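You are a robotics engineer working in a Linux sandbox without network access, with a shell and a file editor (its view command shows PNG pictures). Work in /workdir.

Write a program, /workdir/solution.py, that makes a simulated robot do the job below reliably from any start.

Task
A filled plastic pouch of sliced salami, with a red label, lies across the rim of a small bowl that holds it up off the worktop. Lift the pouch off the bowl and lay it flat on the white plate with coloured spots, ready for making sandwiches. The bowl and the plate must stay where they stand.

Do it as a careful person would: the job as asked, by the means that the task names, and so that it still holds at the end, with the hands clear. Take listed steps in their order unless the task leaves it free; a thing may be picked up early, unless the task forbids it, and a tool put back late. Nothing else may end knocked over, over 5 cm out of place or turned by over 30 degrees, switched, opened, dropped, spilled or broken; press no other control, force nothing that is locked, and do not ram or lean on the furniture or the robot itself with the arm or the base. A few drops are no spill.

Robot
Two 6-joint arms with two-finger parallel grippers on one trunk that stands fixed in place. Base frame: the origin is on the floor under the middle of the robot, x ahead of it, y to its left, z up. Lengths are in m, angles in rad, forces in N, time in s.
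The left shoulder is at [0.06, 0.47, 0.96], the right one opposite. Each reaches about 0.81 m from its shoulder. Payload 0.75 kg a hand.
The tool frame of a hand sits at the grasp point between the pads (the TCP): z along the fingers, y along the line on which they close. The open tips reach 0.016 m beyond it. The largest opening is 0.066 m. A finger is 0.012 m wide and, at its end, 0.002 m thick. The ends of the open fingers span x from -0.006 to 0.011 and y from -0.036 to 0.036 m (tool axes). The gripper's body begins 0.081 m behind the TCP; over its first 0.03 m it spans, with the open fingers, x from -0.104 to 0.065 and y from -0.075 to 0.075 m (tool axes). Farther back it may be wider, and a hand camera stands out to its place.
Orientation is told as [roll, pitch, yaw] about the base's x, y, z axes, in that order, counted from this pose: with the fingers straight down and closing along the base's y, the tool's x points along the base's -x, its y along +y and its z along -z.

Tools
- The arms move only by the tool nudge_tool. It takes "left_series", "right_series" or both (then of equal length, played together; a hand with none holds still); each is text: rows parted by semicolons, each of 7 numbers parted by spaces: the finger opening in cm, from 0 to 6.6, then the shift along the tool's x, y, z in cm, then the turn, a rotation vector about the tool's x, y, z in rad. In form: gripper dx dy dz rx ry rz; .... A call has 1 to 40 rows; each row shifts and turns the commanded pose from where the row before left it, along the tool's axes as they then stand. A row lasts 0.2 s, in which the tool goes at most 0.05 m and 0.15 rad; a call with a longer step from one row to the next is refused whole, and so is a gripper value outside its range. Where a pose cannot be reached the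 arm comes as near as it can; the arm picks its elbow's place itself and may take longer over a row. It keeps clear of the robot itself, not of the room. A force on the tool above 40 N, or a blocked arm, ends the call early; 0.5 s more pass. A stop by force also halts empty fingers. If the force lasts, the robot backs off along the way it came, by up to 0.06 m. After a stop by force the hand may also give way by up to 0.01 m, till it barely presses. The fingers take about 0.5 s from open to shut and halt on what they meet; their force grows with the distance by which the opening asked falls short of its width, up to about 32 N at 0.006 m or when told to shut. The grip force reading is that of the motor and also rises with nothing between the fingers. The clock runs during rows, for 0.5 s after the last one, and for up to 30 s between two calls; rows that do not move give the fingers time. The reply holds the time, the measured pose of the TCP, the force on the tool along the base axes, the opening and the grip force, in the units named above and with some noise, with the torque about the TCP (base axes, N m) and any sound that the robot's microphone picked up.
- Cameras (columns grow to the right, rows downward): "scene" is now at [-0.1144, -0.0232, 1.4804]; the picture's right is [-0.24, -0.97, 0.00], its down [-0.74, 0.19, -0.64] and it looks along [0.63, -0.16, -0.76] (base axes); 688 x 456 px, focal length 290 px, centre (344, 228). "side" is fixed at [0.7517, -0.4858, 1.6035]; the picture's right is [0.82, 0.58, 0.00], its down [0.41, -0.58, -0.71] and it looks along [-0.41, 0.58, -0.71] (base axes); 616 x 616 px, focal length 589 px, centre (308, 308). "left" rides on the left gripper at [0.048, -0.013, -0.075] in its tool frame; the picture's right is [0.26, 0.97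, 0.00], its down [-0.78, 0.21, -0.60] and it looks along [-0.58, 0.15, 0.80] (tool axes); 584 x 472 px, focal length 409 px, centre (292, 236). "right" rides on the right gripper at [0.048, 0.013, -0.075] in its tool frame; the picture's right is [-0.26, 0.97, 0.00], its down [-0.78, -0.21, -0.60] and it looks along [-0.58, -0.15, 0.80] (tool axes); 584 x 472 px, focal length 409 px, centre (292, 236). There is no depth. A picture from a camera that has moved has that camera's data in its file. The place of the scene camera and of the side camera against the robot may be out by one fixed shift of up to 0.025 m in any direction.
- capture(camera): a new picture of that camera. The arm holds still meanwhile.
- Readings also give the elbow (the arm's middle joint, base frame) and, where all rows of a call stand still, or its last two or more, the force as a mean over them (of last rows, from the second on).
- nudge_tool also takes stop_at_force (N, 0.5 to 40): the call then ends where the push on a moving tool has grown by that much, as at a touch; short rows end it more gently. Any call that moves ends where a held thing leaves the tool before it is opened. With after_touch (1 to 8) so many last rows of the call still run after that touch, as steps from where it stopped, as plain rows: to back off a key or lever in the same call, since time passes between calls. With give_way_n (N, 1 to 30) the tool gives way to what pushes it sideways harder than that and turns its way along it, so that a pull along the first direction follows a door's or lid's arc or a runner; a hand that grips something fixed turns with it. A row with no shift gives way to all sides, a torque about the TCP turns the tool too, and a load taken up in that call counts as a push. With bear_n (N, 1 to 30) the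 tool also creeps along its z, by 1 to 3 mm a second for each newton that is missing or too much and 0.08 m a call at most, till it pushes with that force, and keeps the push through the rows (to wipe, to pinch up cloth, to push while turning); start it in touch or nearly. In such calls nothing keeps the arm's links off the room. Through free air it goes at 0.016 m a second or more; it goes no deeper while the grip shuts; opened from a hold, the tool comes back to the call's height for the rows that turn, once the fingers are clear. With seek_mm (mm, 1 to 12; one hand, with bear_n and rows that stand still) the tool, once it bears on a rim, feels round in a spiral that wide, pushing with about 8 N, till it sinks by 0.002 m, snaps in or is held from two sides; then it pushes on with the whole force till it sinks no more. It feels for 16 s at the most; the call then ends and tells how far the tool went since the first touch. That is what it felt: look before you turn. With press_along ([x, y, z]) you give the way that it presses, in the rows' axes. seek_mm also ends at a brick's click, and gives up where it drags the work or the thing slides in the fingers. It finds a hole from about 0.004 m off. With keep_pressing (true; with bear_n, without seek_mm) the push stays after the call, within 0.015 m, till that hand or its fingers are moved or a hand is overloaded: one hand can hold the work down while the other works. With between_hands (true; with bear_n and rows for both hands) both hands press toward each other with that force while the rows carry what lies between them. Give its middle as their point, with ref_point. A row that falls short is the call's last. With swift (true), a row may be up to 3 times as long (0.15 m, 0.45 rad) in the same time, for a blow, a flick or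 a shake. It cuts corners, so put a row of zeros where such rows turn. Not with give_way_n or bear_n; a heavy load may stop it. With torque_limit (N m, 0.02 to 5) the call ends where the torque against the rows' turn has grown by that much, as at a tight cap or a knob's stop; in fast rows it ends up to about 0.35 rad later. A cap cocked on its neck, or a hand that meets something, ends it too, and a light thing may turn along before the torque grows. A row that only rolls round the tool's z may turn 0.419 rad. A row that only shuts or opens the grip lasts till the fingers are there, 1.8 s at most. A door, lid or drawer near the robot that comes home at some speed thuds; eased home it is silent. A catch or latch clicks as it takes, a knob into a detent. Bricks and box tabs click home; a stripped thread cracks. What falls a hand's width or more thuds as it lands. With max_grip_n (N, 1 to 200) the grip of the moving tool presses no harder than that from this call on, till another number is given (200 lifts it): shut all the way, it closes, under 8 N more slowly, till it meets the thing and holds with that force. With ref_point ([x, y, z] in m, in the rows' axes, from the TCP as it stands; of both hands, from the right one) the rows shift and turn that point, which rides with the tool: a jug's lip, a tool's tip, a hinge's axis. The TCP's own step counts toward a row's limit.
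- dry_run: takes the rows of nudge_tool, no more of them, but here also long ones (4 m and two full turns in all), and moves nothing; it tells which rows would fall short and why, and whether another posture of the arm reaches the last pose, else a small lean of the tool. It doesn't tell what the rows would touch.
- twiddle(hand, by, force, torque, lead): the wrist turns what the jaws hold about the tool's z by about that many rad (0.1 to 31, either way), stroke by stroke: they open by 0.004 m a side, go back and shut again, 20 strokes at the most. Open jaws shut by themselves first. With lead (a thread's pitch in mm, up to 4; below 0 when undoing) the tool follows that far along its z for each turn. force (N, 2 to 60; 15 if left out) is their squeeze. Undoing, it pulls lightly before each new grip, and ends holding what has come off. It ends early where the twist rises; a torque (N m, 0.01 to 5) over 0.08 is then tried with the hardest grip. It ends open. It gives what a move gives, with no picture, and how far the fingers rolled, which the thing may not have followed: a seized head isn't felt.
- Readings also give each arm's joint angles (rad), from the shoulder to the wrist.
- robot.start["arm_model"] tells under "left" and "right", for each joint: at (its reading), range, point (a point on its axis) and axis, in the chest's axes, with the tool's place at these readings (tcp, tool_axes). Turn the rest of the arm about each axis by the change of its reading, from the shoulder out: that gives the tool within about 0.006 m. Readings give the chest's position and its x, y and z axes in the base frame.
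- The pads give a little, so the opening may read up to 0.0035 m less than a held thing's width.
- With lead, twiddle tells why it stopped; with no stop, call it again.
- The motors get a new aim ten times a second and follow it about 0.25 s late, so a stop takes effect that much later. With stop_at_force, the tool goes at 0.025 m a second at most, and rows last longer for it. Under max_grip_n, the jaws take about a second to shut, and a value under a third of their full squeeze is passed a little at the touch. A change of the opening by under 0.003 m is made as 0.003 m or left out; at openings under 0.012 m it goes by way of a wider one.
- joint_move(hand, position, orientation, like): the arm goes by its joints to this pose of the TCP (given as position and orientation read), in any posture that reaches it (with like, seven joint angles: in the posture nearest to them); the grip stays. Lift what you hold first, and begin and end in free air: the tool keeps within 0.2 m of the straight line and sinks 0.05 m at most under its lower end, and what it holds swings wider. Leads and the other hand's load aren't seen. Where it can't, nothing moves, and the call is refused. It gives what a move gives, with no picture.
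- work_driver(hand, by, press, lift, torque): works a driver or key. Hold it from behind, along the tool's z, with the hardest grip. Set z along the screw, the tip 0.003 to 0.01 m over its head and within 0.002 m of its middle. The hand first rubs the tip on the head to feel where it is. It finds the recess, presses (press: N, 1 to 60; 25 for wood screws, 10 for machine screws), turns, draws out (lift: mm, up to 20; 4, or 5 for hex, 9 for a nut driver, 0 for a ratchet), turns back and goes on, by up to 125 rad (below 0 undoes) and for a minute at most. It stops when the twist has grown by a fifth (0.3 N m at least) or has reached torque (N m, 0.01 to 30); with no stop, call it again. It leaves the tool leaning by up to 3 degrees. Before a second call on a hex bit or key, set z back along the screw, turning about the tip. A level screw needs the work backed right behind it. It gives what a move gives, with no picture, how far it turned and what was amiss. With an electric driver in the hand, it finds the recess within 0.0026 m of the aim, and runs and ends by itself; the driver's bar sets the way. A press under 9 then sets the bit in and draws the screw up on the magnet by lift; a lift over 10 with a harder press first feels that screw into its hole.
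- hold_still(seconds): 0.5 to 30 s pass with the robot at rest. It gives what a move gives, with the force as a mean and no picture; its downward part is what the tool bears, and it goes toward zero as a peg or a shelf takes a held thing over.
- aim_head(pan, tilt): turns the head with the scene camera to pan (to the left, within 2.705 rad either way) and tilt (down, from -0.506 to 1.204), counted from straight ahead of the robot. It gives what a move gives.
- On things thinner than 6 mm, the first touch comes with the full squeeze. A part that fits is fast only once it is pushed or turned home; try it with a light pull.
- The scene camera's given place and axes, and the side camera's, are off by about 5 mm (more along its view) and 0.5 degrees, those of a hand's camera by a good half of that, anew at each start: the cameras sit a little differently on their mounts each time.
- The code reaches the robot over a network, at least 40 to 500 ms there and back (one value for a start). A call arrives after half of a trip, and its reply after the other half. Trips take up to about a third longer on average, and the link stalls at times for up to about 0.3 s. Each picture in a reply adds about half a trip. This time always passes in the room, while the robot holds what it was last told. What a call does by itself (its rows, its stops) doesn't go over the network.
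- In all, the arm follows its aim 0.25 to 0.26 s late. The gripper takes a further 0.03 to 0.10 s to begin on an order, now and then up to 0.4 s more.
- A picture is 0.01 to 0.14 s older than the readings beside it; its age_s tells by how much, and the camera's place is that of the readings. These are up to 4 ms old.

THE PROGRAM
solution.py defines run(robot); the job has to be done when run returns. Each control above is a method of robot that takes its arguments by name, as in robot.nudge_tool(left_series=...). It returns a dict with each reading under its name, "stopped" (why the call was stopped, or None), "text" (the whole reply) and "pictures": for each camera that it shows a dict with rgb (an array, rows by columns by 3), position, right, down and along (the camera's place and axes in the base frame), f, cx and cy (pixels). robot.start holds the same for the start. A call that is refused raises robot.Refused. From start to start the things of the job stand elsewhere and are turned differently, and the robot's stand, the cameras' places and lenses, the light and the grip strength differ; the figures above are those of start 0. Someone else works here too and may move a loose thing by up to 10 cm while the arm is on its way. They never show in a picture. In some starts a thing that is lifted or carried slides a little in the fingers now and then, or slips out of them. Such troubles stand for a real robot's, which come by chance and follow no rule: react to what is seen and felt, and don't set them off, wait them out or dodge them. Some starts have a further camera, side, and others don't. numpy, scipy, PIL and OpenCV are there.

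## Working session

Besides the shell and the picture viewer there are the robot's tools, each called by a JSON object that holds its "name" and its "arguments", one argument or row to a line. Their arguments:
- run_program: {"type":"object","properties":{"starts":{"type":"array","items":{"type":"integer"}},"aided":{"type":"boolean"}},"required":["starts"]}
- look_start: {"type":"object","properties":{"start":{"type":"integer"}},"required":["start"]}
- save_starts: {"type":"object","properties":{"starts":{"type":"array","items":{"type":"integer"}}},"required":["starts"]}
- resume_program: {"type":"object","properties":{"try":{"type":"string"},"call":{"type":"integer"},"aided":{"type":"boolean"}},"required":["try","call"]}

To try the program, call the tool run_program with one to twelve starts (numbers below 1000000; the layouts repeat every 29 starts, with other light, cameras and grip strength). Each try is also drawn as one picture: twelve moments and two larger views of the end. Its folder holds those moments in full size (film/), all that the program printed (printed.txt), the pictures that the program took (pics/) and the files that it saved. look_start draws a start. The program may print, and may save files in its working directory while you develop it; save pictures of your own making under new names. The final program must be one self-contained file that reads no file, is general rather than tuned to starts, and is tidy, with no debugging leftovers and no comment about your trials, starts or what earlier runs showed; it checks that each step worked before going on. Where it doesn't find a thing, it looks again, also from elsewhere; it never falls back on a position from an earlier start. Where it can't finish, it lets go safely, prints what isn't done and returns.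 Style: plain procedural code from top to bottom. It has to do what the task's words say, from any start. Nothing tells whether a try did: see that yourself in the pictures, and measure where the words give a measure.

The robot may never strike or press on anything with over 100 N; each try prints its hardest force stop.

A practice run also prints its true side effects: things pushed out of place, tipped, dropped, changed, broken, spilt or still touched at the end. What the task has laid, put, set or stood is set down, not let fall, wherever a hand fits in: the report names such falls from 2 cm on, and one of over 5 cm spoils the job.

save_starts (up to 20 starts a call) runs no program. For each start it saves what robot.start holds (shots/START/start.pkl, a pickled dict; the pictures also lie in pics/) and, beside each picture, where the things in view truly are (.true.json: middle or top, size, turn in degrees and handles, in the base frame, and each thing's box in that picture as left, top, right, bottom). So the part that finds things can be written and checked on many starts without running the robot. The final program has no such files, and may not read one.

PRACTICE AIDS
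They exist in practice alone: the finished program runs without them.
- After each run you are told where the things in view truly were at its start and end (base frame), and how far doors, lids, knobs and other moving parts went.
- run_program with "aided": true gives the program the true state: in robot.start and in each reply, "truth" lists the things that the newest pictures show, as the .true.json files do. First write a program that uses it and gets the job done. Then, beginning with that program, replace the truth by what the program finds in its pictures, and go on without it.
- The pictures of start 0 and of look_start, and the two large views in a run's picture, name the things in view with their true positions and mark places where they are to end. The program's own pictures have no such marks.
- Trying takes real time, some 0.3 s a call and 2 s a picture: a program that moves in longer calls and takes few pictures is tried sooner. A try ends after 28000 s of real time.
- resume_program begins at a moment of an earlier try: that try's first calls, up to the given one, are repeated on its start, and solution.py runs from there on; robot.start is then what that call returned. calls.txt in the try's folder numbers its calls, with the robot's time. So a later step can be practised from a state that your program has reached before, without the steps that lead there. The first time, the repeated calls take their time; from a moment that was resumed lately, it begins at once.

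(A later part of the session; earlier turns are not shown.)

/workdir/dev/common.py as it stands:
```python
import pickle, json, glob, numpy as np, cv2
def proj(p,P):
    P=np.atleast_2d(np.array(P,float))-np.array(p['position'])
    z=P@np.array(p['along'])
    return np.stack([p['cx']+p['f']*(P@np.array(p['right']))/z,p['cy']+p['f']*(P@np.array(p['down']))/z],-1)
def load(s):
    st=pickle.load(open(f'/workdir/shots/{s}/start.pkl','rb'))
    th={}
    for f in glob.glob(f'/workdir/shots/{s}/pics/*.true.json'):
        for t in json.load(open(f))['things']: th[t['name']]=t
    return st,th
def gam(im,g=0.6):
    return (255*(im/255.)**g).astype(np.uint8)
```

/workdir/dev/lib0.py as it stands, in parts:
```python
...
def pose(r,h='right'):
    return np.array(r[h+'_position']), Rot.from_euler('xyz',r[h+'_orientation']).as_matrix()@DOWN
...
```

{"name": "run_program", "arguments": {
  "starts": [1,2,3,4,5,6],
  "aided": true
}}

```text
start 1: the program ran to its end; ended at 21 s after 22 calls; force stops 0; side effects: none; picture: runs/005_start1/film.png
truly, at the start (base frame, m): sliced meat pack middle [0.5, 0.03, 0.967], turned 0.0 degrees; spotted plate middle [0.508, -0.261, 0.899], turned 73.0 degrees; cereal bowl middle [0.5, 0.03, 0.924], turned -90.0 degrees; mug middle [0.67, 0.765, 0.937], turned -140.0 degrees; sandwich pack cover middle [0.706, 0.635, 0.939], turned -96.0 degrees; ham sandwich middle [0.71, 0.635, 0.916]; sandwich pack middle [0.71, 0.635, 0.894], turned -96.0 degrees; sandwich pack cover middle [0.701, 0.524, 0.939], turned -82.0 degrees; cheese sandwich middle [0.705, 0.524, 0.915]; sandwich pack middle [0.705, 0.525, 0.894], turned -82.0 degrees; top drawer middle [0.547, 0.68, 0.643], slid to 0.0 (shut 0.0, open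 0.38)
truly, at the end (base frame, m): sliced meat pack middle [0.5, 0.03, 0.967], turned 0.0 degrees; spotted plate middle [0.508, -0.261, 0.899], turned 73.0 degrees; cereal bowl middle [0.5, 0.03, 0.924], turned -90.0 degrees; mug middle [0.67, 0.765, 0.937], turned -140.0 degrees; sandwich pack cover middle [0.706, 0.635, 0.939], turned -96.0 degrees; ham sandwich middle [0.71, 0.635, 0.916]; sandwich pack middle [0.71, 0.635, 0.894], turned -96.0 degrees; sandwich pack cover middle [0.701, 0.524, 0.939], turned -82.0 degrees; cheese sandwich middle [0.705, 0.524, 0.915]; sandwich pack middle [0.705, 0.525, 0.894], turned -82.0 degrees; top drawer middle [0.547, 0.68, 0.643], slid to 0.0 (shut 0.0, open 0.38)
truly, parts that move: top drawer slides from 0 (shut) to 380 (open) mm: 0 at the start, 0 to 0 on the way, 0 at the end; toaster browning dial turns from 0 (shut) to 250 (open) degrees: 100 at the start, 100 to 100 on the way, 100 at the end
   -> a miss [-4.1 -2.9  0.8]
   -> b miss [ 0.9 -0.   0.7]
   -> c miss [ 0.3  1.9 -1.5]
   -> d miss [1.1 1.2 0.4]
   -> e miss [-0.4  1.4  1.5]
   -> f miss [-1.6  1.3 -0.6]
   -> g miss [-1.1 -2.5  2.5]
       sliced meat pack [0.5, 0.03, 0.967] 0.0 0 [0.958, 0.976]
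       spotted plate [0.508, -0.261, 0.899] 73.0 0 [0.89, 0.909]
       cereal bowl [0.5, 0.03, 0.924] -90.0 0 [0.89, 0.958]

start 2: the program ran to its end; ended at 20 s after 22 calls; force stops 0; side effects: none; picture: runs/005_start2/film.png
truly, at the start (base frame, m): sliced meat pack middle [0.4, 0.08, 0.967], turned 0.0 degrees; spotted plate middle [0.505, -0.208, 0.899], turned -152.0 degrees; sandwich pack cover middle [0.606, 0.685, 0.939], turned -96.0 degrees; ham sandwich middle [0.61, 0.685, 0.916]; sandwich pack cover middle [0.601, 0.574, 0.939], turned -82.0 degrees; mug middle [0.57, 0.815, 0.937], turned -140.0 degrees; cheese sandwich middle [0.604, 0.575, 0.915]; sandwich pack middle [0.61, 0.685, 0.894], turned -96.0 degrees; sandwich pack middle [0.605, 0.575, 0.894], turned -82.0 degrees; cereal bowl middle [0.4, 0.08, 0.924], turned -90.0 degrees; toaster browning dial middle [0.582, 0.99, 0.928], turned to 100.0 degrees (shut 0.0, open 250.0); still water bottle middle [0.75, 0.78, 0.996], turned -90.0 degrees; side plate middle [0.65, 0.4, 0.9], turned -90.0 degrees; tumbler middle [0.77, 0.66, 0.936], turned -90.0 degrees; microwave door middle [0.575, -0.602, 1.043], turned to 0.0 degrees (shut 0.0, open 98.0)
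truly, at the end (base frame, m): sliced meat pack middle [0.4, 0.08, 0.967], turned 0.0 degrees; spotted plate middle [0.505, -0.208, 0.899], turned -152.0 degrees; sandwich pack cover middle [0.606, 0.685, 0.939], turned -96.0 degrees; ham sandwich middle [0.61, 0.685, 0.916]; sandwich pack cover middle [0.601, 0.574, 0.939], turned -82.0 degrees; mug middle [0.57, 0.815, 0.937], turned -140.0 degrees; cheese sandwich middle [0.604, 0.575, 0.915]; sandwich pack middle [0.61, 0.685, 0.894], turned -96.0 degrees; sandwich pack middle [0.605, 0.575, 0.894], turned -82.0 degrees; cereal bowl middle [0.4, 0.08, 0.924], turned -90.0 degrees; toaster browning dial middle [0.582, 0.99, 0.928], turned to 100.0 degrees (shut 0.0, open 250.0); still water bottle middle [0.75, 0.78, 0.996], turned -90.0 degrees; fork middle [0.77, -0.15, 0.895], turned -90.0 degrees; side plate middle [0.65, 0.4, 0.9], turned -90.0 degrees; tumbler middle [0.77, 0.66, 0.936], turned -90.0 degrees; microwave door middle [0.575, -0.602, 1.043], turned to 0.0 degrees (shut 0.0, open 98.0)
truly, parts that move: toaster browning dial turns from 0 (shut) to 250 (open) degrees: 100 at the start, 100 to 100 on the way, 100 at the end; microwave door turns from 0 (shut) to 98 (open) degrees: 0 at the start, 0 to 0 on the way, 0 at the end; top drawer slides from 0 (shut) to 380 (open) mm: 0 at the start, 0 to 0 on the way, 0 at the end
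   -> a miss [-1.3 -1.2 -0.5]
   -> b miss [-0.3  0.4  0.3]
   -> c miss [-0.   0.9  0.2]
   -> d miss [ 0.2 -0.1 -0.3]
   -> e miss [-2.   1.3 -1.8]
   -> f miss [-0.9  1.6  0.4]
   -> g miss [-0.9 -2.6  2.4]
       sliced meat pack [0.4, 0.08, 0.967] 0.0 0 [0.958, 0.976]
       spotted plate [0.505, -0.208, 0.899] -152.0 0 [0.89, 0.909]
       cereal bowl [0.4, 0.08, 0.924] -90.0 0 [0.89, 0.958]

start 3: the program ran to its end; ended at 23 s after 22 calls; force stops 0; side effects: none; picture: runs/005_start3/film.png
truly, at the start (base frame, m): sliced meat pack middle [0.45, 0.03, 0.967], turned 0.0 degrees; spotted plate middle [0.408, -0.295, 0.899], turned 102.0 degrees; sandwich pack cover middle [0.656, 0.635, 0.939], turned -96.0 degrees; ham sandwich middle [0.66, 0.635, 0.916]; mug middle [0.62, 0.765, 0.937], turned -140.0 degrees; sandwich pack cover middle [0.651, 0.524, 0.939], turned -82.0 degrees; sandwich pack middle [0.66, 0.635, 0.894], turned -96.0 degrees; cheese sandwich middle [0.655, 0.524, 0.915]; sandwich pack middle [0.655, 0.525, 0.894], turned -82.0 degrees; cereal bowl middle [0.45, 0.03, 0.924], turned -90.0 degrees; toaster browning dial middle [0.632, 0.94, 0.928], turned to 100.0 degrees (shut 0.0, open 250.0); top drawer middle [0.497, 0.68, 0.643], slid to 0.0 (shut 0.0, open 0.38); still water bottle middle [0.8, 0.73, 0.996], turned -90.0 degrees; side plate middle [0.7, 0.35, 0.9], turned -90.0 degrees
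truly, at the end (base frame, m): sliced meat pack middle [0.45, 0.03, 0.967], turned 0.0 degrees; spotted plate middle [0.408, -0.295, 0.899], turned 102.0 degrees; sandwich pack cover middle [0.656, 0.635, 0.939], turned -96.0 degrees; ham sandwich middle [0.66, 0.635, 0.916]; mug middle [0.62, 0.765, 0.937], turned -140.0 degrees; sandwich pack cover middle [0.651, 0.524, 0.939], turned -82.0 degrees; sandwich pack middle [0.66, 0.635, 0.894], turned -96.0 degrees; cheese sandwich middle [0.655, 0.524, 0.915]; sandwich pack middle [0.655, 0.525, 0.894], turned -82.0 degrees; cereal bowl middle [0.45, 0.03, 0.924], turned -90.0 degrees; toaster browning dial middle [0.632, 0.94, 0.928], turned to 100.0 degrees (shut 0.0, open 250.0); top drawer middle [0.497, 0.68, 0.643], slid to 0.0 (shut 0.0, open 0.38); still water bottle middle [0.8, 0.73, 0.996], turned -90.0 degrees; side plate middle [0.7, 0.35, 0.9], turned -90.0 degrees
truly, parts that move: toaster browning dial turns from 0 (shut) to 250 (open) degrees: 100 at the start, 100 to 100 on the way, 100 at the end; top drawer slides from 0 (shut) to 380 (open) mm: 0 at the start, 0 to 0 on the way, 0 at the end
   -> a miss [-2.4 -3.3  0.2]
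   -> b miss [-0.   0.2  0. ]
   -> c miss [-0.3  2.9 -1.3]
   -> d miss [-0.1  1.5 -0.8]
   -> e miss [-2.1  2.5 -1. ]
   -> f miss [-1.8  1.3 -0.2]
   -> g miss [-0.3 -2.9  2.2]
       sliced meat pack [0.45, 0.03, 0.967] 0.0 0 [0.958, 0.976]
       spotted plate [0.408, -0.295, 0.899] 102.0 0 [0.89, 0.909]
       cereal bowl [0.45, 0.03, 0.924] -90.0 0 [0.89, 0.958]

start 4: the program ran to its end; ended at 19 s after 22 calls; force stops 0; side effects: none; picture: runs/005_start4/film.png
truly, at the start (base frame, m): sliced meat pack middle [0.45, 0.03, 0.967], turned 0.0 degrees; spotted plate middle [0.435, -0.389, 0.899], turned 161.0 degrees; sandwich pack cover middle [0.651, 0.524, 0.939], turned -82.0 degrees; cheese sandwich middle [0.654, 0.525, 0.915]; sandwich pack middle [0.655, 0.525, 0.894], turned -82.0 degrees; sandwich pack cover middle [0.656, 0.635, 0.939], turned -96.0 degrees; ham sandwich middle [0.66, 0.635, 0.916]; sandwich pack middle [0.66, 0.635, 0.894], turned -96.0 degrees; side plate middle [0.7, 0.35, 0.9], turned -90.0 degrees; microwave door middle [0.625, -0.652, 1.043], turned to 0.0 degrees (shut 0.0, open 98.0); cereal bowl middle [0.45, 0.03, 0.924], turned -90.0 degrees; mug middle [0.62, 0.765, 0.937], turned -140.0 degrees
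truly, at the end (base frame, m): sliced meat pack middle [0.45, 0.03, 0.967], turned 0.0 degrees; spotted plate middle [0.435, -0.389, 0.899], turned 161.0 degrees; sandwich pack cover middle [0.651, 0.524, 0.939], turned -82.0 degrees; cheese sandwich middle [0.654, 0.525, 0.915]; sandwich pack middle [0.655, 0.525, 0.894], turned -82.0 degrees; sandwich pack cover middle [0.656, 0.635, 0.939], turned -96.0 degrees; ham sandwich middle [0.66, 0.635, 0.916]; sandwich pack middle [0.66, 0.635, 0.894], turned -96.0 degrees; side plate middle [0.7, 0.35, 0.9], turned -90.0 degrees; microwave door middle [0.625, -0.652, 1.043], turned to 0.0 degrees (shut 0.0, open 98.0); mug middle [0.62, 0.765, 0.937], turned -140.0 degrees
truly, parts that move: microwave door turns from 0 (shut) to 98 (open) degrees: 0 at the start, 0 to 0 on the way, 0 at the end
   -> a miss [-1.4 -4.  -1.9]
   -> b miss [ 1.1  0.9 -1.5]
   -> c miss [ 0.6  1.8 -0.6]
   -> d miss [1.6 2.2 0.4]
   -> e miss [-1.6  2.7 -2.3]
   -> f miss [-1.6  1.4 -0.7]
   -> g miss [-1.2 -3.5  2.8]
       sliced meat pack [0.45, 0.03, 0.967] 0.0 0 [0.958, 0.976]
       spotted plate [0.435, -0.389, 0.899] 161.0 0 [0.89, 0.909]

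start 5: the program ran to its end; ended at 18 s after 21 calls; force stops 0; side effects: none; picture: runs/005_start5/film.png
truly, at the start (base frame, m): sliced meat pack middle [0.45, 0.08, 0.967], turned 0.0 degrees; spotted plate middle [0.522, -0.19, 0.899], turned 151.0 degrees; cereal bowl middle [0.45, 0.08, 0.924], turned -90.0 degrees; sandwich pack cover middle [0.656, 0.685, 0.939], turned -96.0 degrees; mug middle [0.62, 0.815, 0.937], turned -140.0 degrees; ham sandwich middle [0.66, 0.685, 0.916]; sandwich pack cover middle [0.651, 0.574, 0.939], turned -82.0 degrees; sandwich pack middle [0.66, 0.685, 0.894], turned -96.0 degrees; cheese sandwich middle [0.655, 0.574, 0.915]; sandwich pack middle [0.655, 0.575, 0.894], turned -82.0 degrees; top drawer middle [0.497, 0.73, 0.643], slid to 0.0 (shut 0.0, open 0.38)
truly, at the end (base frame, m): sliced meat pack middle [0.45, 0.08, 0.967], turned 0.0 degrees; spotted plate middle [0.522, -0.19, 0.899], turned 151.0 degrees; cereal bowl middle [0.45, 0.08, 0.924], turned -90.0 degrees; sandwich pack cover middle [0.656, 0.685, 0.939], turned -96.0 degrees; mug middle [0.62, 0.815, 0.937], turned -140.0 degrees; ham sandwich middle [0.66, 0.685, 0.916]; sandwich pack cover middle [0.651, 0.574, 0.939], turned -82.0 degrees; sandwich pack middle [0.66, 0.685, 0.894], turned -96.0 degrees; cheese sandwich middle [0.655, 0.574, 0.915]; sandwich pack middle [0.655, 0.575, 0.894], turned -82.0 degrees; top drawer middle [0.497, 0.73, 0.643], slid to 0.0 (shut 0.0, open 0.38)
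truly, parts that move: top drawer slides from 0 (shut) to 380 (open) mm: 0 at the start, 0 to 0 on the way, 0 at the end; toaster browning dial turns from 0 (shut) to 250 (open) degrees: 100 at the start, 100 to 100 on the way, 100 at the end
   -> a miss [-3.7 -3.   1.5]
   -> b miss [ 0.2 -0.1  0.8]
   -> c miss [0.2 1.5 0. ]
   -> d miss [ 0.6  0.9 -0.7]
   -> e miss [-2.5  1.9 -3.5]
   -> f miss [-1.3  1.2 -0.5]
   -> g miss [-0.1  4.5  7.9]
       sliced meat pack [0.45, 0.08, 0.967] 0.0 0 [0.958, 0.976]
       spotted plate [0.522, -0.19, 0.899] 151.0 0 [0.89, 0.909]
       cereal bowl [0.45, 0.08, 0.924] -90.0 0 [0.89, 0.958]

start 6: the program ran to its end; ended at 24 s after 22 calls; force stops 0; side effects: none; picture: runs/005_start6/film.png
truly, at the start (base frame, m): sliced meat pack middle [0.45, 0.08, 0.967], turned 0.0 degrees; spotted plate middle [0.424, -0.17, 0.899], turned -107.0 degrees; mug middle [0.62, 0.815, 0.937], turned -140.0 degrees; sandwich pack cover middle [0.656, 0.685, 0.939], turned -96.0 degrees; ham sandwich middle [0.66, 0.685, 0.916]; sandwich pack cover middle [0.651, 0.574, 0.939], turned -82.0 degrees; sandwich pack middle [0.66, 0.685, 0.894], turned -96.0 degrees; cheese sandwich middle [0.655, 0.574, 0.915]; sandwich pack middle [0.655, 0.575, 0.894], turned -82.0 degrees; cereal bowl middle [0.45, 0.08, 0.924], turned -90.0 degrees; toaster browning dial middle [0.632, 0.99, 0.928], turned to 100.0 degrees (shut 0.0, open 250.0); top drawer middle [0.497, 0.73, 0.643], slid to 0.0 (shut 0.0, open 0.38)
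truly, at the end (base frame, m): sliced meat pack middle [0.45, 0.08, 0.967], turned 0.0 degrees; spotted plate middle [0.424, -0.17, 0.899], turned -107.0 degrees; cereal bowl middle [0.45, 0.08, 0.924], turned -90.0 degrees; mug middle [0.62, 0.815, 0.937], turned -140.0 degrees; sandwich pack cover middle [0.656, 0.685, 0.939], turned -96.0 degrees; ham sandwich middle [0.66, 0.685, 0.916]; sandwich pack cover middle [0.651, 0.574, 0.939], turned -82.0 degrees; sandwich pack middle [0.66, 0.685, 0.894], turned -96.0 degrees; cheese sandwich middle [0.655, 0.574, 0.915]; sandwich pack middle [0.655, 0.575, 0.894], turned -82.0 degrees; toaster browning dial middle [0.632, 0.99, 0.928], turned to 100.0 degrees (shut 0.0, open 250.0); top drawer middle [0.497, 0.73, 0.643], slid to 0.0 (shut 0.0, open 0.38)
truly, parts that move: toaster browning dial turns from 0 (shut) to 250 (open) degrees: 100 at the start, 100 to 100 on the way, 100 at the end; top drawer slides from 0 (shut) to 380 (open) mm: 0 at the start, 0 to 0 on the way, 0 at the end
   -> a miss [-2.4 -1.9  0.4]
   -> b miss [-0.1  0.6  0.2]
   -> c miss [ 1.1  2.1 -1.7]
   -> d miss [ 1.7  1.3 -1. ]
   -> e miss [-1.4  2.6 -1.9]
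   -> f miss [-1.4  2.2  0. ]
   -> g miss [ 0.  -1.9  3. ]
       sliced meat pack [0.45, 0.08, 0.967] 0.0 0 [0.958, 0.976]
       spotted plate [0.424, -0.17, 0.899] -107.0 0 [0.89, 0.909]
       cereal bowl [0.45, 0.08, 0.924] -90.0 0 [0.89, 0.958]
```

```bash
cd /workdir/dev; cat > see.py <<'E'
import cv2
import numpy as np
from scipy.spatial.transform import Rotation

UP = np.array([0.0, 0.0, 1.0])
POUCH_HALF = np.array([0.1075, 0.0625, 0.009])
LABEL_MIDDLE = np.array([-0.046, 0.0, 0.009])
PLATE_RADIUS = 0.124


def turn(vector):
    return Rotation.from_rotvec(vector).as_matrix()


def grid(half_x, half_y, step):
    nx, ny = round(half_x / step), round(half_y / step)
    return np.meshgrid(np.arange(-nx, nx + 1) * step, np.arange(-ny, ny + 1) * step)


def sample(picture, image, origin, axes, x, y):
    """The image's values at points (x, y) of a plane, and which of these points are in view."""
    camera = np.array([picture["right"], picture["down"], picture["along"]])
    a, b, c = camera @ axes[:, 0], camera @ axes[:, 1], camera @ (origin - picture["position"])
    depth = np.maximum(a[2] * x + b[2] * y + c[2], 1e-3)
    u = picture["f"] * (a[0] * x + b[0] * y + c[0]) / depth + picture["cx"] - 0.5
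    v = picture["f"] * (a[1] * x + b[1] * y + c[1]) / depth + picture["cy"] - 0.5
    seen = (u > 0) & (v > 0) & (u < image.shape[1] - 1) & (v < image.shape[0] - 1)
    u, v = np.clip(u, -1, 2000).astype(np.float32), np.clip(v, -1, 2000).astype(np.float32)
    return cv2.remap(image, u, v, cv2.INTER_LINEAR, borderMode=cv2.BORDER_REPLICATE), seen


def red_and_light(picture):
    rgb = picture["rgb"].astype(np.float32)
    red, green = rgb[..., 0], rgb[..., 1]
    return np.dstack([(red - green) / (red + green + 30), green / 255])


def pouch_layers(x, y):
    """The pouch from above at (x, y) from its middle: label, light print, dark bands and salami."""
    x, y = x * 1000, y * 1000

    def box(x0, x1, y0, y1):
        return np.clip(np.minimum(x - x0, x1 - x) + 0.5, 0, 1) * np.clip(np.minimum(y - y0, y1 - y) + 0.5, 0, 1)

    label = box(-96, 4, -55.7, 55.7)
    along = (np.abs(x + 46) - 8.2) * 0.78 + (y + 30) * 0.63
    across = (y + 30) * 0.78 - (np.abs(x + 46) - 8.2) * 0.63
    leaves = np.clip(3.6 * (1 - (along / 10.5) ** 2) - np.abs(across) + 0.5, 0, 1)
    light = (0.45 * box(-80, -11, 39.5, 48) + 0.15 * box(-80, -30, 48, 51.5) + 0.6 * box(-96, 4, 33.3, 35.7)
             + 0.7 * box(-88.5, -3, 11.5, 26.5) + 0.4 * box(-52, -40, 2.8, 6.8) + 0.55 * leaves
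             + 0.4 * box(-78.7, -66, -52.3, -46.5) + 0.8 * box(-46.5, -4, -53.2, -45.8))
    dark = box(-96, 4, 35.7, 55.7) + box(-96, 4, -55.7, -43)
    salami = np.clip(52 - np.hypot(np.maximum(x - 42, 0), y), 0, 1) * np.clip(x - 3.5, 0, 1)
    return np.dstack([label, light, dark, salami]).astype(np.float32)


def match_pouch(picture, middle, axes, spread, rises, spins, step):
    """Rough poses of the pouch within spread of a guess, the best match first."""
    red = cv2.GaussianBlur(red_and_light(picture)[..., 0], (0, 0), 0.8)
    x, y = grid(0.125, 0.08, step)
    layers = cv2.GaussianBlur(pouch_layers(*grid(0.125, 0.08, 0.001)), (0, 0), 700 * step)
    model = cv2.resize(layers @ np.float32([1, -1, -0.1, 0.6]), x.shape[::-1], interpolation=cv2.INTER_AREA)
    x, y = grid(0.125 + spread, 0.08 + spread, step)
    found = []
    for spin in spins:
        spun = axes @ turn(spin * UP)
        for rise in rises:
            flat, seen = sample(picture, red, middle + spun[:, 2] * (rise + POUCH_HALF[2]), spun, x, y)
            flat = np.clip(flat * seen, 0, None) + np.float32(0.03) * (np.indices(x.shape).sum(0) % 2).astype(np.float32)
            scores = cv2.matchTemplate(flat, model, cv2.TM_CCOEFF_NORMED)
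            row, column = np.unravel_index(scores.argmax(), scores.shape)
            shift = [(column - scores.shape[1] // 2) * step, (row - scores.shape[0] // 2) * step, rise]
            found.append((scores[row, column], middle + spun @ shift, spun))
    return sorted(found, key=lambda item: -item[0])


def fit_pouch(picture, middle, axes, lean):
    """Refine a pouch pose on the label's print; lean is how far it may tilt from the guess."""
    image = red_and_light(picture)
    x, y = grid(0.066, 0.07, 0.001)
    layers = pouch_layers(x + LABEL_MIDDLE[0], y)
    centre, normal = middle + axes @ LABEL_MIDDLE, axes[:, 2]
    pixel = 1000 * np.linalg.norm(centre - picture["position"]) / picture["f"]
    probes = np.diag([0.0005, 0.0005, 0.0005, 0.01, 0.01, 0.01])
    for blur in (6.0, 3.0, 1.5):
        def band(values, sigma=blur):
            sharp = cv2.GaussianBlur(values, (0, 0), sigma)
            return (sharp - cv2.GaussianBlur(sharp, (0, 0), 2 * blur + 2))[::2, ::2]

        def view(change):
            values, seen = sample(picture, image, centre + axes @ change[:3], axes @ turn(change[3:]), x, y)
            values[..., 1] *= inside
            return band(values).reshape(-1, 2), seen[::2, ::2].ravel()

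        inside = np.clip(cv2.GaussianBlur(layers[..., 0], (0, 0), 2) * 2 - 1, 0, 1)
        soft = cv2.GaussianBlur(layers, (0, 0), 0.7 * pixel)
        bases = [band(soft).reshape(-1, 4), band(soft[..., :3] * inside[..., None]).reshape(-1, 3)]
        for _ in range(10):
            values, seen = view(np.zeros(6))
            if seen.mean() < 0.3:
                return 0.0, middle, axes
            slopes = np.stack([view(probe)[0] - view(-probe)[0] for probe in probes], -1) / 2
            rows, errors, quality = [], [], []
            for k, basis in enumerate(bases):
                weight = seen.astype(float)
                for _ in range(3):
                    solve = np.linalg.pinv(basis * weight[:, None])
                    error = values[:, k] - basis @ (solve @ (values[:, k] * weight))
                    size = values[seen, k].std() + 1e-6
                    weight = seen / np.sqrt(1 + (error / (0.5 * size)) ** 2)
                slope = slopes[:, k] - basis @ (solve @ (slopes[:, k] * weight[:, None]))
                rows.append(slope * weight[:, None] / size)
                errors.append(error * weight / size)
                quality.append(1 - error[seen].var() / size ** 2)
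            tilt = axes.T @ np.cross(normal, axes[:, 2])
            rows += [probes[3:5] * 3 / lean]
            errors += [tilt[:2] * 3 / lean]
            change = -np.linalg.lstsq(np.vstack(rows), np.concatenate(errors), rcond=None)[0]
            change = probes @ change * min(1.0, 3 * blur / (np.abs(change).max() + 1e-9))
            centre, axes = centre + axes @ change[:3], axes @ turn(change[3:])
            if np.abs(change / probes.diagonal()).max() < 0.1 * blur:
                break
    return float(np.mean(quality)), centre - axes @ LABEL_MIDDLE, axes
E
cat > t_hand.py <<'E'
from common import *; from see import *; import time,sys
np.set_printoptions(precision=1,suppress=True,linewidth=170)
rng=np.random.default_rng(0)
for run in sorted(glob.glob('../runs/005_start*')):
    L=pickle.load(open(run+'/log.pkl','rb')); print(run)
    for i,(t,r) in enumerate(L):
        if r['pictures'] and t in('a_right','b_right','c_right','d_right','f_right'):
            p=r['pictures']['right']; last=[x for _,x in L[:i] if 'right_position' in x][-1]
            c=np.array([x for x in L[0][1]['truth'] if x['name']=='sliced meat pack'][0]['centre']); t0=time.time()
            m=match_pouch(p,c+rng.normal(0,.012,3),np.eye(3),.08,np.arange(-.036,.037,.009),[-.1,0,.1],.003)
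            q,cc,R=fit_pouch(p,m[0][1],m[0][2],.15)
            tcp=np.array(last['right_position']); true=c+R.T@(tcp-cc)
            g=cc+R@[-.092,-.035,0]-(c+[-.092,-.035,0])
            print('  ',t,'%.2f %.2f'%(m[0][0],q),'rough',(m[0][1]-cc)*1000,'tcp err',(true-tcp)*1000,'rot err',np.degrees(Rotation.from_matrix(R.T).as_rotvec()),'grasp pt',g*1000,'%.1fs'%(time.time()-t0))
E
python3 t_hand.py
```

```text
../runs/005_start1
   a_right 0.67 0.35 rough [ 4.2 11.9 -9. ] tcp err [-21.9  10.7  21.4] rot err [-2.2 -0.1 -0.3] grasp pt [ 21.5  -5.  -20.5] 0.5s
   b_right 0.70 0.42 rough [ 12.7  31.8 -16.2] tcp err [-19.8   3.5   9.2] rot err [-0.8  1.  -0.2] grasp pt [21.2 -2.2 -8.4] 0.5s
   c_right 0.69 0.25 rough [-29.2 -36.1  11.9] tcp err [-77.7  -6.7  11.5] rot err [ -5.3  -2.5 -12.9] grasp pt [ 62.7  40.7 -11.7] 0.5s
   d_right 0.53 0.32 rough [-10.2 -14.6   1.1] tcp err [-43.   19.5  -9.6] rot err [  0.   -0.4 -17. ] grasp pt [36.5 11.5  8.9] 0.5s
   f_right 0.60 0.12 rough [ 77.2  70.8 -22.7] tcp err [ 42.5  76.2 -34.3] rot err [ -6.6  -9.7 -17.8] grasp pt [-35.5 -64.7  25.5] 0.5s
../runs/005_start2
   a_right 0.68 0.53 rough [ 5.  10.4 -6. ] tcp err [1.6 6.4 4.6] rot err [-1.7 -2.   1.1] grasp pt [-5.4 -3.1 -4.5] 0.4s
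   b_right 0.65 0.62 rough [ 4.5  8.9 -2.6] tcp err [0.2 8.4 5. ] rot err [-1.5 -2.2  1.2] grasp pt [-3.2 -6.4 -5.3] 0.4s
   c_right 0.63 0.66 rough [ 8.1 11.9 -3.3] tcp err [-0.1  8.7  6.8] rot err [-1.2 -2.   2.3] grasp pt [-1.3 -9.3 -8.1] 0.3s
   d_right 0.60 0.21 rough [0.3 0.2 0. ] tcp err [-0.8 -8.1 18.2] rot err [-0.1  0.1 -5.6] grasp pt [ -2.9  14.4 -18.1] 0.1s
   f_right 0.52 0.13 rough [-40.7 -49.7  30.1] tcp err [-84.1 -16.2  80.4] rot err [ -8.9   0.  -12. ] grasp pt [ 70.8  68.7 -70.4] 0.5s
../runs/005_start3
   a_right 0.75 0.62 rough [-0.1 -2.6  3.6] tcp err [  9.2 -10.5  -6.7] rot err [-4.   0.1  0. ] grasp pt [-9.  18.2 10. ] 0.2s
   b_right 0.72 0.66 rough [-3.6 -5.5  4.3] tcp err [ 12.5 -11.1  -5.4] rot err [-3.8 -0.5 -0.7] grasp pt [-13.5  16.    7.4] 0.2s
   c_right 0.66 0.24 rough [-26.7 -43.2  14. ] tcp err [-69.4 -54.6  37.8] rot err [ -2.4   0.1 -13.1] grasp pt [ 47.1  83.9 -33.6] 0.5s
   d_right 0.58 0.28 rough [-2.6 -4.3  1.6] tcp err [37.6 -0.3  0.3] rot err [ 0.3 -0.4 -3.4] grasp pt [-39.4   1.7  -0.6] 0.4s
   f_right 0.53 0.52 rough [-18.8 -14.    8.2] tcp err [ 14.7 -11.1  -2.2] rot err [-3.8 -1.3 -2.1] grasp pt [-17.8  17.7   3.6] 0.5s
../runs/005_start4
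   a_right 0.69 0.52 rough [ 3.2  2.6 -2.5] tcp err [-8.9 -4.2 11.1] rot err [-2.8 -1.2  3. ] grasp pt [ 8.4  8.9 -9.7] 0.3s
   b_right 0.65 0.64 rough [-0.  -2.6  1.3] tcp err [-8.  -0.6  4.3] rot err [-1.8 -1.7  2.3] grasp pt [ 6.3  2.4 -4.4] 0.4s
   c_right 0.62 0.66 rough [15.  20.  -5.9] tcp err [-6.6  0.5  2.7] rot err [-1.9 -1.4  2.8] grasp pt [ 6.5 -1.2 -3.1] 0.3s
   d_right 0.56 0.26 rough [-0.3 -3.7  1.2] tcp err [16.6  9.8  4.9] rot err [-1.1 -0.5 -7. ] grasp pt [-19.1  -3.4  -5. ] 0.2s
   f_right 0.59 0.10 rough [ -3.  -16.9   8.5] tcp err [-94.   -1.3  33. ] rot err [ -8.4  -6.2 -15.4] grasp pt [ 67.7  56.  -40.9] 0.5s
../runs/005_start5
   a_right 0.64 0.51 rough [ 4.7  6.6 -7.6] tcp err [-13.6   6.1   7.3] rot err [2.6 1.  1.1] grasp pt [ 16.4 -12.8  -7.6] 0.4s
   b_right 0.66 0.43 rough [ 15.   31.2 -16.8] tcp err [-24.8   1.1  14.2] rot err [-0.5  0.2 -0.7] grasp pt [ 24.9   0.3 -13.9] 0.4s
   c_right 0.68 0.40 rough [-11.5  -5.8   3.1] tcp err [-58.1  -9.6  15.2] rot err [-2.9 -0.8 -6.4] grasp pt [ 51.7  25.4 -14.3] 0.4s
   d_right 0.58 0.41 rough [-20.1 -30.1   4.2] tcp err [-90.6   6.1   1.5] rot err [ -1.1  -1.3 -17.1] grasp pt [77.  39.3 -4. ] 0.5s
   f_right 0.56 0.11 rough [23.1 16.1 -5.4] tcp err [-19.3  24.7   5.9] rot err [ -3.5  -2.2 -14.1] grasp pt [14.  -1.3 -8.2] 0.4s
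../runs/005_start6
   a_right 0.71 0.58 rough [ 7.4 11.6 -7.8] tcp err [-3.8 -0.8  0.6] rot err [-1.6 -0.1  2.7] grasp pt [5.2 2.9 0.3] 0.3s
   b_right 0.72 0.65 rough [ 1.6  4.2 -1.1] tcp err [-3.4  0.1 -1.8] rot err [-2.  -0.1  2. ] grasp pt [3.8 2.  2.4] 0.2s
   c_right 0.67 0.30 rough [-24.3 -35.1  11.3] tcp err [-93.9 -62.4  36.4] rot err [-1.3 -0.1 -8.1] grasp pt [ 79.3  83.9 -34.2] 0.5s
   d_right 0.61 0.43 rough [-2.8  7.2  0.5] tcp err [-65.6 -33.2  -0.6] rot err [ 0.  -0.8 -5.9] grasp pt [58.4 46.1 -1.2] 0.5s
   f_right 0.55 0.52 rough [-13.2  -6.6   3.9] tcp err [-1.3 -0.5 -4.1] rot err [-3.2  0.   0.4] grasp pt [1.5 4.3 5.4] 0.3s
```

```bash
cd /workdir/dev; cat > v_hand.py <<'E'
from common import *; from see import *; import time,sys
rng=np.random.default_rng(0); cols=[]
for run,tag in (('005_start1','a'),('005_start1','b'),('005_start5','b'),('005_start3','c'),('005_start6','b'),('005_start2','c')):
    L=pickle.load(open('../runs/'+run+'/log.pkl','rb')); p=dict(L)[tag+'_right']['pictures']['right']
    c=np.array([x for x in L[0][1]['truth'] if x['name']=='sliced meat pack'][0]['centre'])
    m=match_pouch(p,c,np.eye(3),.08,np.arange(-.036,.037,.009),[-.1,0,.1],.003)
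    q,cc,R=fit_pouch(p,m[0][1],m[0][2],.15)
    x,y=grid(.066,.07,.00055); y=-y; ims=[cv2.resize(np.rot90(p['rgb'],-1),(241,298),interpolation=cv2.INTER_AREA)]
    for a,B in((m[0][1],m[0][2]),(cc,R)):
        im,seen=sample(p,p['rgb'],a+B@LABEL_MIDDLE,B,x,y); im=im*seen[...,None]
        lay=pouch_layers(x-.046,y); e=cv2.Canny((255*np.clip(lay[...,0]-lay[...,1]*1.5,0,1)).astype(np.uint8),50,100)
        im[e>0]=(0,255,0); ims.append(im)
    cols.append(np.vstack(ims))
cv2.imwrite('../view/m.png',gam(np.hstack(cols)[:,:,::-1],.75))
E
python3 v_hand.py
```

```text
(no output)
```

View /workdir/view/m.png

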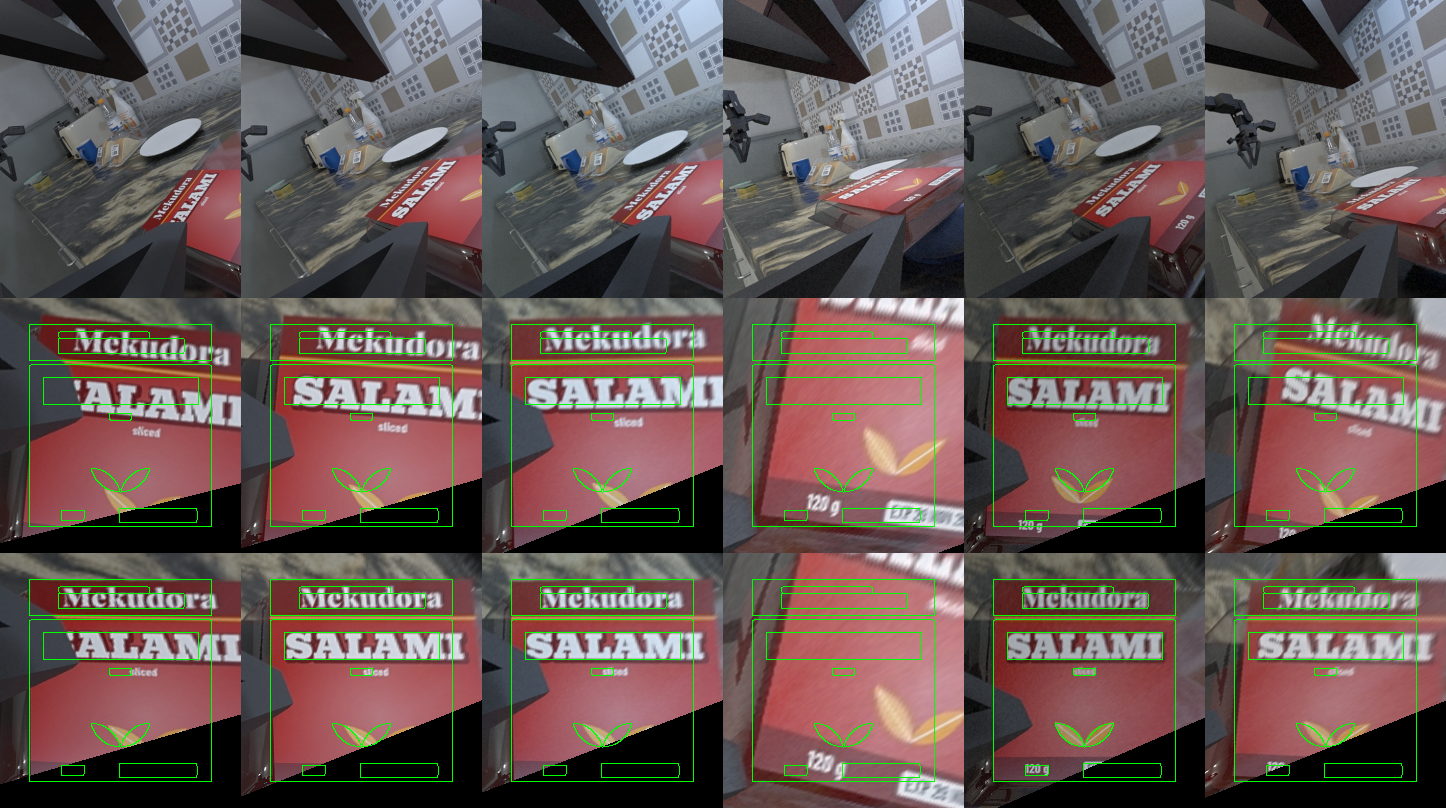

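```bash
cd /workdir/dev; python3 - <<'E'
from common import *; from lib0 import pose
np.set_printoptions(precision=3,suppress=True,linewidth=170)
for s in range(0,20,2):
    st,_=load(s); p=st['pictures']['right']; P,R=pose(st)
    tips=[P+R@[0,y,.016] for y in(-.033,.033)]
    print(s,R.T@(p['position']-P),R.T@p['along'],R.T@p['right'],p['f'],p['rgb'].shape,proj(p,[P]+tips).round().ravel(), st['pictures']['scene']['rgb'].shape)
E
```

```text
0 [ 0.048  0.013 -0.075] [-0.576 -0.154  0.803] [-0.257  0.966  0.   ] 408.6 (472, 584, 3) [294. 216. 173. 209. 427. 149.] (456, 688, 3)
2 [ 0.048  0.013 -0.075] [-0.578 -0.154  0.801] [-0.257  0.966  0.001] 408.6 (472, 584, 3) [291. 213. 170. 206. 425. 146.] (456, 688, 3)
4 [ 0.048  0.012 -0.075] [-0.577 -0.153  0.803] [-0.258  0.966 -0.   ] 408.6 (472, 584, 3) [293. 213. 172. 207. 427. 147.] (456, 688, 3)
6 [ 0.048  0.013 -0.075] [-0.577 -0.151  0.802] [-0.254  0.967 -0.001] 408.6 (472, 584, 3) [292. 215. 171. 208. 425. 149.] (456, 688, 3)
8 [ 0.048  0.012 -0.075] [-0.576 -0.153  0.803] [-0.257  0.966 -0.   ] 408.6 (472, 584, 3) [294. 215. 172. 208. 427. 148.] (456, 688, 3)
10 [ 0.048  0.013 -0.075] [-0.578 -0.155  0.801] [-0.256  0.967  0.002] 408.6 (472, 584, 3) [293. 214. 172. 207. 426. 147.] (456, 688, 3)
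12 [ 0.048  0.013 -0.075] [-0.577 -0.153  0.803] [-0.257  0.967 -0.   ] 408.6 (472, 584, 3) [293. 216. 172. 209. 427. 149.] (456, 688, 3)
14 [ 0.048  0.013 -0.075] [-0.578 -0.155  0.802] [-0.258  0.966  0.   ] 408.6 (472, 584, 3) [292. 214. 172. 207. 426. 147.] (456, 688, 3)
16 [ 0.048  0.013 -0.075] [-0.578 -0.155  0.801] [-0.258  0.966  0.001] 408.6 (472, 584, 3) [293. 214. 172. 207. 426. 148.] (456, 688, 3)
18 [ 0.048  0.013 -0.075] [-0.576 -0.153  0.803] [-0.257  0.966  0.001] 408.6 (472, 584, 3) [293. 214. 172. 208. 426. 148.] (456, 688, 3)
```

```bash
cd /workdir/dev; python3 - <<'E'
s=open('see.py').read()
a=s.index('def match_pouch'); b=s.index('def fit_pouch')
s=s[:a]+'''def band_pass(values, fine, broad):
    smooth = cv2.GaussianBlur(values, (0, 0), fine)
    return smooth - cv2.GaussianBlur(smooth, (0, 0), broad)


def match_pouch(picture, middle, axes, spread, rises, spins, step):
    """Rough poses of the pouch within spread of a guess, the best match first."""
    red = cv2.GaussianBlur(red_and_light(picture)[..., 0], (0, 0), 0.8)
    model = pouch_layers(*grid(0.132, 0.084, 0.001)) @ np.float32([1, -1, -0.1, 0.5])
    model = cv2.resize(model, grid(0.132, 0.084, step)[0].shape[::-1], interpolation=cv2.INTER_AREA)
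    model = band_pass(model, 1, 0.012 / step)
    x, y = grid(0.132 + spread, 0.084 + spread, step)
    found = []
    for spin in spins:
        spun = axes @ turn(spin * UP)
        for rise in rises:
            flat, seen = sample(picture, red, middle + spun[:, 2] * (rise + POUCH_HALF[2]), spun, x, y)
            flat = band_pass(flat, 1, 0.012 / step) * seen
            energy = cv2.matchTemplate(flat ** 2 + np.float32(0.01 ** 2), np.ones_like(model), cv2.TM_CCORR)
            scores = cv2.matchTemplate(flat, model, cv2.TM_CCORR) / np.sqrt(energy * (model ** 2).sum())
            row, column = np.unravel_index(scores.argmax(), scores.shape)
            shift = [(column - scores.shape[1] // 2) * step, (row - scores.shape[0] // 2) * step, rise]
            found.append((scores[row, column], middle + spun @ shift, spun))
    return sorted(found, key=lambda item: -item[0])


'''+s[b:]
s=s.replace("for blur in (6.0, 3.0, 1.5):","for blur in (5.0, 3.0, 2.0):")
s=s.replace('''        def band(values, sigma=blur):
            sharp = cv2.GaussianBlur(values, (0, 0), sigma)
            return (sharp - cv2.GaussianBlur(sharp, (0, 0), 2 * blur + 2))[::2, ::2]
''','''        def band(values):
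            return band_pass(values, blur, 2 * blur + 2)[::2, ::2]
''')
open('see.py','w').write(s)
s=open('t_hand.py').read()
s=s.replace("q,cc,R=fit_pouch(p,m[0][1],m[0][2],.15)","fits=[fit_pouch(p,k[1],k[2],.15) for k in m[:3]]; q,cc,R=max(fits,key=lambda f:f[0])")
s=s.replace("'%.2f %.2f'%(m[0][0],q),'rough',(m[0][1]-cc)*1000,","'%.2f'%m[0][0],['%.2f'%f[0] for f in fits],").replace("'grasp pt',g*1000,","")
open('t_hand.py','w').write(s)
E
python3 t_hand.py
```

```text
../runs/005_start1
   a_right 0.58 ['0.59', '0.60', '0.41'] tcp err [-8.2 14.3 -2.5] rot err [3.5 0.7 0.8] 0.8s
   b_right 0.60 ['0.72', '0.72', '0.51'] tcp err [-8.3 12.7 -4.8] rot err [3.  2.  1.7] 0.7s
   c_right 0.44 ['0.52', '0.39', '0.40'] tcp err [-20.7  -4.7  -0.2] rot err [-0.2  2.8  1.3] 1.3s
   d_right 0.17 ['0.25', '0.28', '0.25'] tcp err [ 37.2  41.6 -18. ] rot err [-2.8 -0.7  1.4] 1.3s
   f_right 0.50 ['0.75', '0.75', '0.61'] tcp err [-6.3 11.1 -7.7] rot err [1.5 2.9 2.2] 1.1s
../runs/005_start2
   a_right 0.53 ['0.59', '0.59', '0.59'] tcp err [1.7 6.6 4.7] rot err [-1.8 -2.   1.1] 1.0s
   b_right 0.55 ['0.69', '0.69', '0.69'] tcp err [0.1 8.6 4.9] rot err [-1.6 -2.2  1.2] 0.7s
   c_right 0.61 ['0.75', '0.75', '0.61'] tcp err [-0.4  9.   6.8] rot err [-1.3 -2.   2.2] 0.9s
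   d_right 0.44 ['0.74', '0.74', '0.74'] tcp err [-0.6 11.5  6.8] rot err [-1.2 -2.   2.1] 1.3s
   f_right 0.37 ['0.41', '0.41', '0.38'] tcp err [-1.4 16.1  7.2] rot err [-2.5 -2.1  0.6] 1.1s
../runs/005_start3
   a_right 0.59 ['0.69', '0.69', '0.69'] tcp err [  9.8 -10.6  -6.8] rot err [-3.9  0.2  0.1] 0.7s
   b_right 0.55 ['0.72', '0.72', '0.72'] tcp err [ 12.5 -11.1  -5.4] rot err [-3.8 -0.5 -0.7] 0.6s
   c_right 0.49 ['0.36', '0.31', '0.78'] tcp err [ 16.4 -12.   -2.9] rot err [-3.7 -1.1 -0.9] 0.9s
   d_right 0.33 ['0.33', '0.32', '0.30'] tcp err [ 17.6 -64.3   1.8] rot err [-0.8  0.7  9.2] 1.1s
   f_right 0.35 ['0.58', '0.15', '0.22'] tcp err [ 14.8 -11.1  -2.2] rot err [-3.8 -1.3 -2.1] 1.0s
../runs/005_start4
   a_right 0.54 ['0.58', '0.58', '0.59'] tcp err [-6.5 -2.8  6.9] rot err [-1.8 -1.2  2.3] 0.7s
   b_right 0.55 ['0.69', '0.69', '0.70'] tcp err [-8.1 -0.5  4.5] rot err [-1.9 -1.7  2.3] 0.7s
   c_right 0.54 ['0.74', '0.74', '0.75'] tcp err [-7.1 -0.2  2.9] rot err [-1.9 -1.4  2.9] 0.8s
   d_right 0.40 ['0.67', '0.48', '0.67'] tcp err [-8.1  0.4  2.4] rot err [-2.  -1.3  2.8] 1.0s
   f_right 0.41 ['0.46', '0.46', '0.46'] tcp err [-13.9  -8.3  10.4] rot err [-3.2 -0.2  3.3] 1.1s
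../runs/005_start5
   a_right 0.57 ['0.57', '0.57', '0.57'] tcp err [-14.3   8.5   4.8] rot err [2.6 0.4 0.6] 0.8s
   b_right 0.54 ['0.70', '0.49', '0.70'] tcp err [-13.4   8.5   1. ] rot err [3.1 1.2 1. ] 0.8s
   c_right 0.48 ['0.56', '0.53', '0.76'] tcp err [-11.2   6.4  -2.1] rot err [2.5 2.3 2.1] 1.0s
   d_right 0.26 ['0.52', '0.63', '0.43'] tcp err [-2.7 23.5 -5.6] rot err [ 2.3  2.  -1.5] 1.4s
   f_right 0.43 ['0.57', '0.57', '0.43'] tcp err [-13.9   4.7  -0.1] rot err [1.5 2.3 1.9] 0.9s
../runs/005_start6
   a_right 0.59 ['0.64', '0.65', '0.64'] tcp err [-3.8 -0.6  0.6] rot err [-1.7 -0.1  2.7] 0.6s
   b_right 0.59 ['0.71', '0.71', '0.71'] tcp err [-3.4  0.3 -1.8] rot err [-2.1 -0.1  1.9] 0.6s
   c_right 0.47 ['0.75', '0.75', '0.28'] tcp err [-0.6 -2.1 -3.6] rot err [-3.   0.3  1.9] 0.9s
   d_right 0.31 ['0.33', '0.34', '0.33'] tcp err [-29.2 -30.8  -0.9] rot err [-2.3 -0.3 -1. ] 1.1s
   f_right 0.41 ['0.58', '0.59', '0.58'] tcp err [-1.2 -1.  -3.9] rot err [-3.2  0.1  0.5] 0.8s
```

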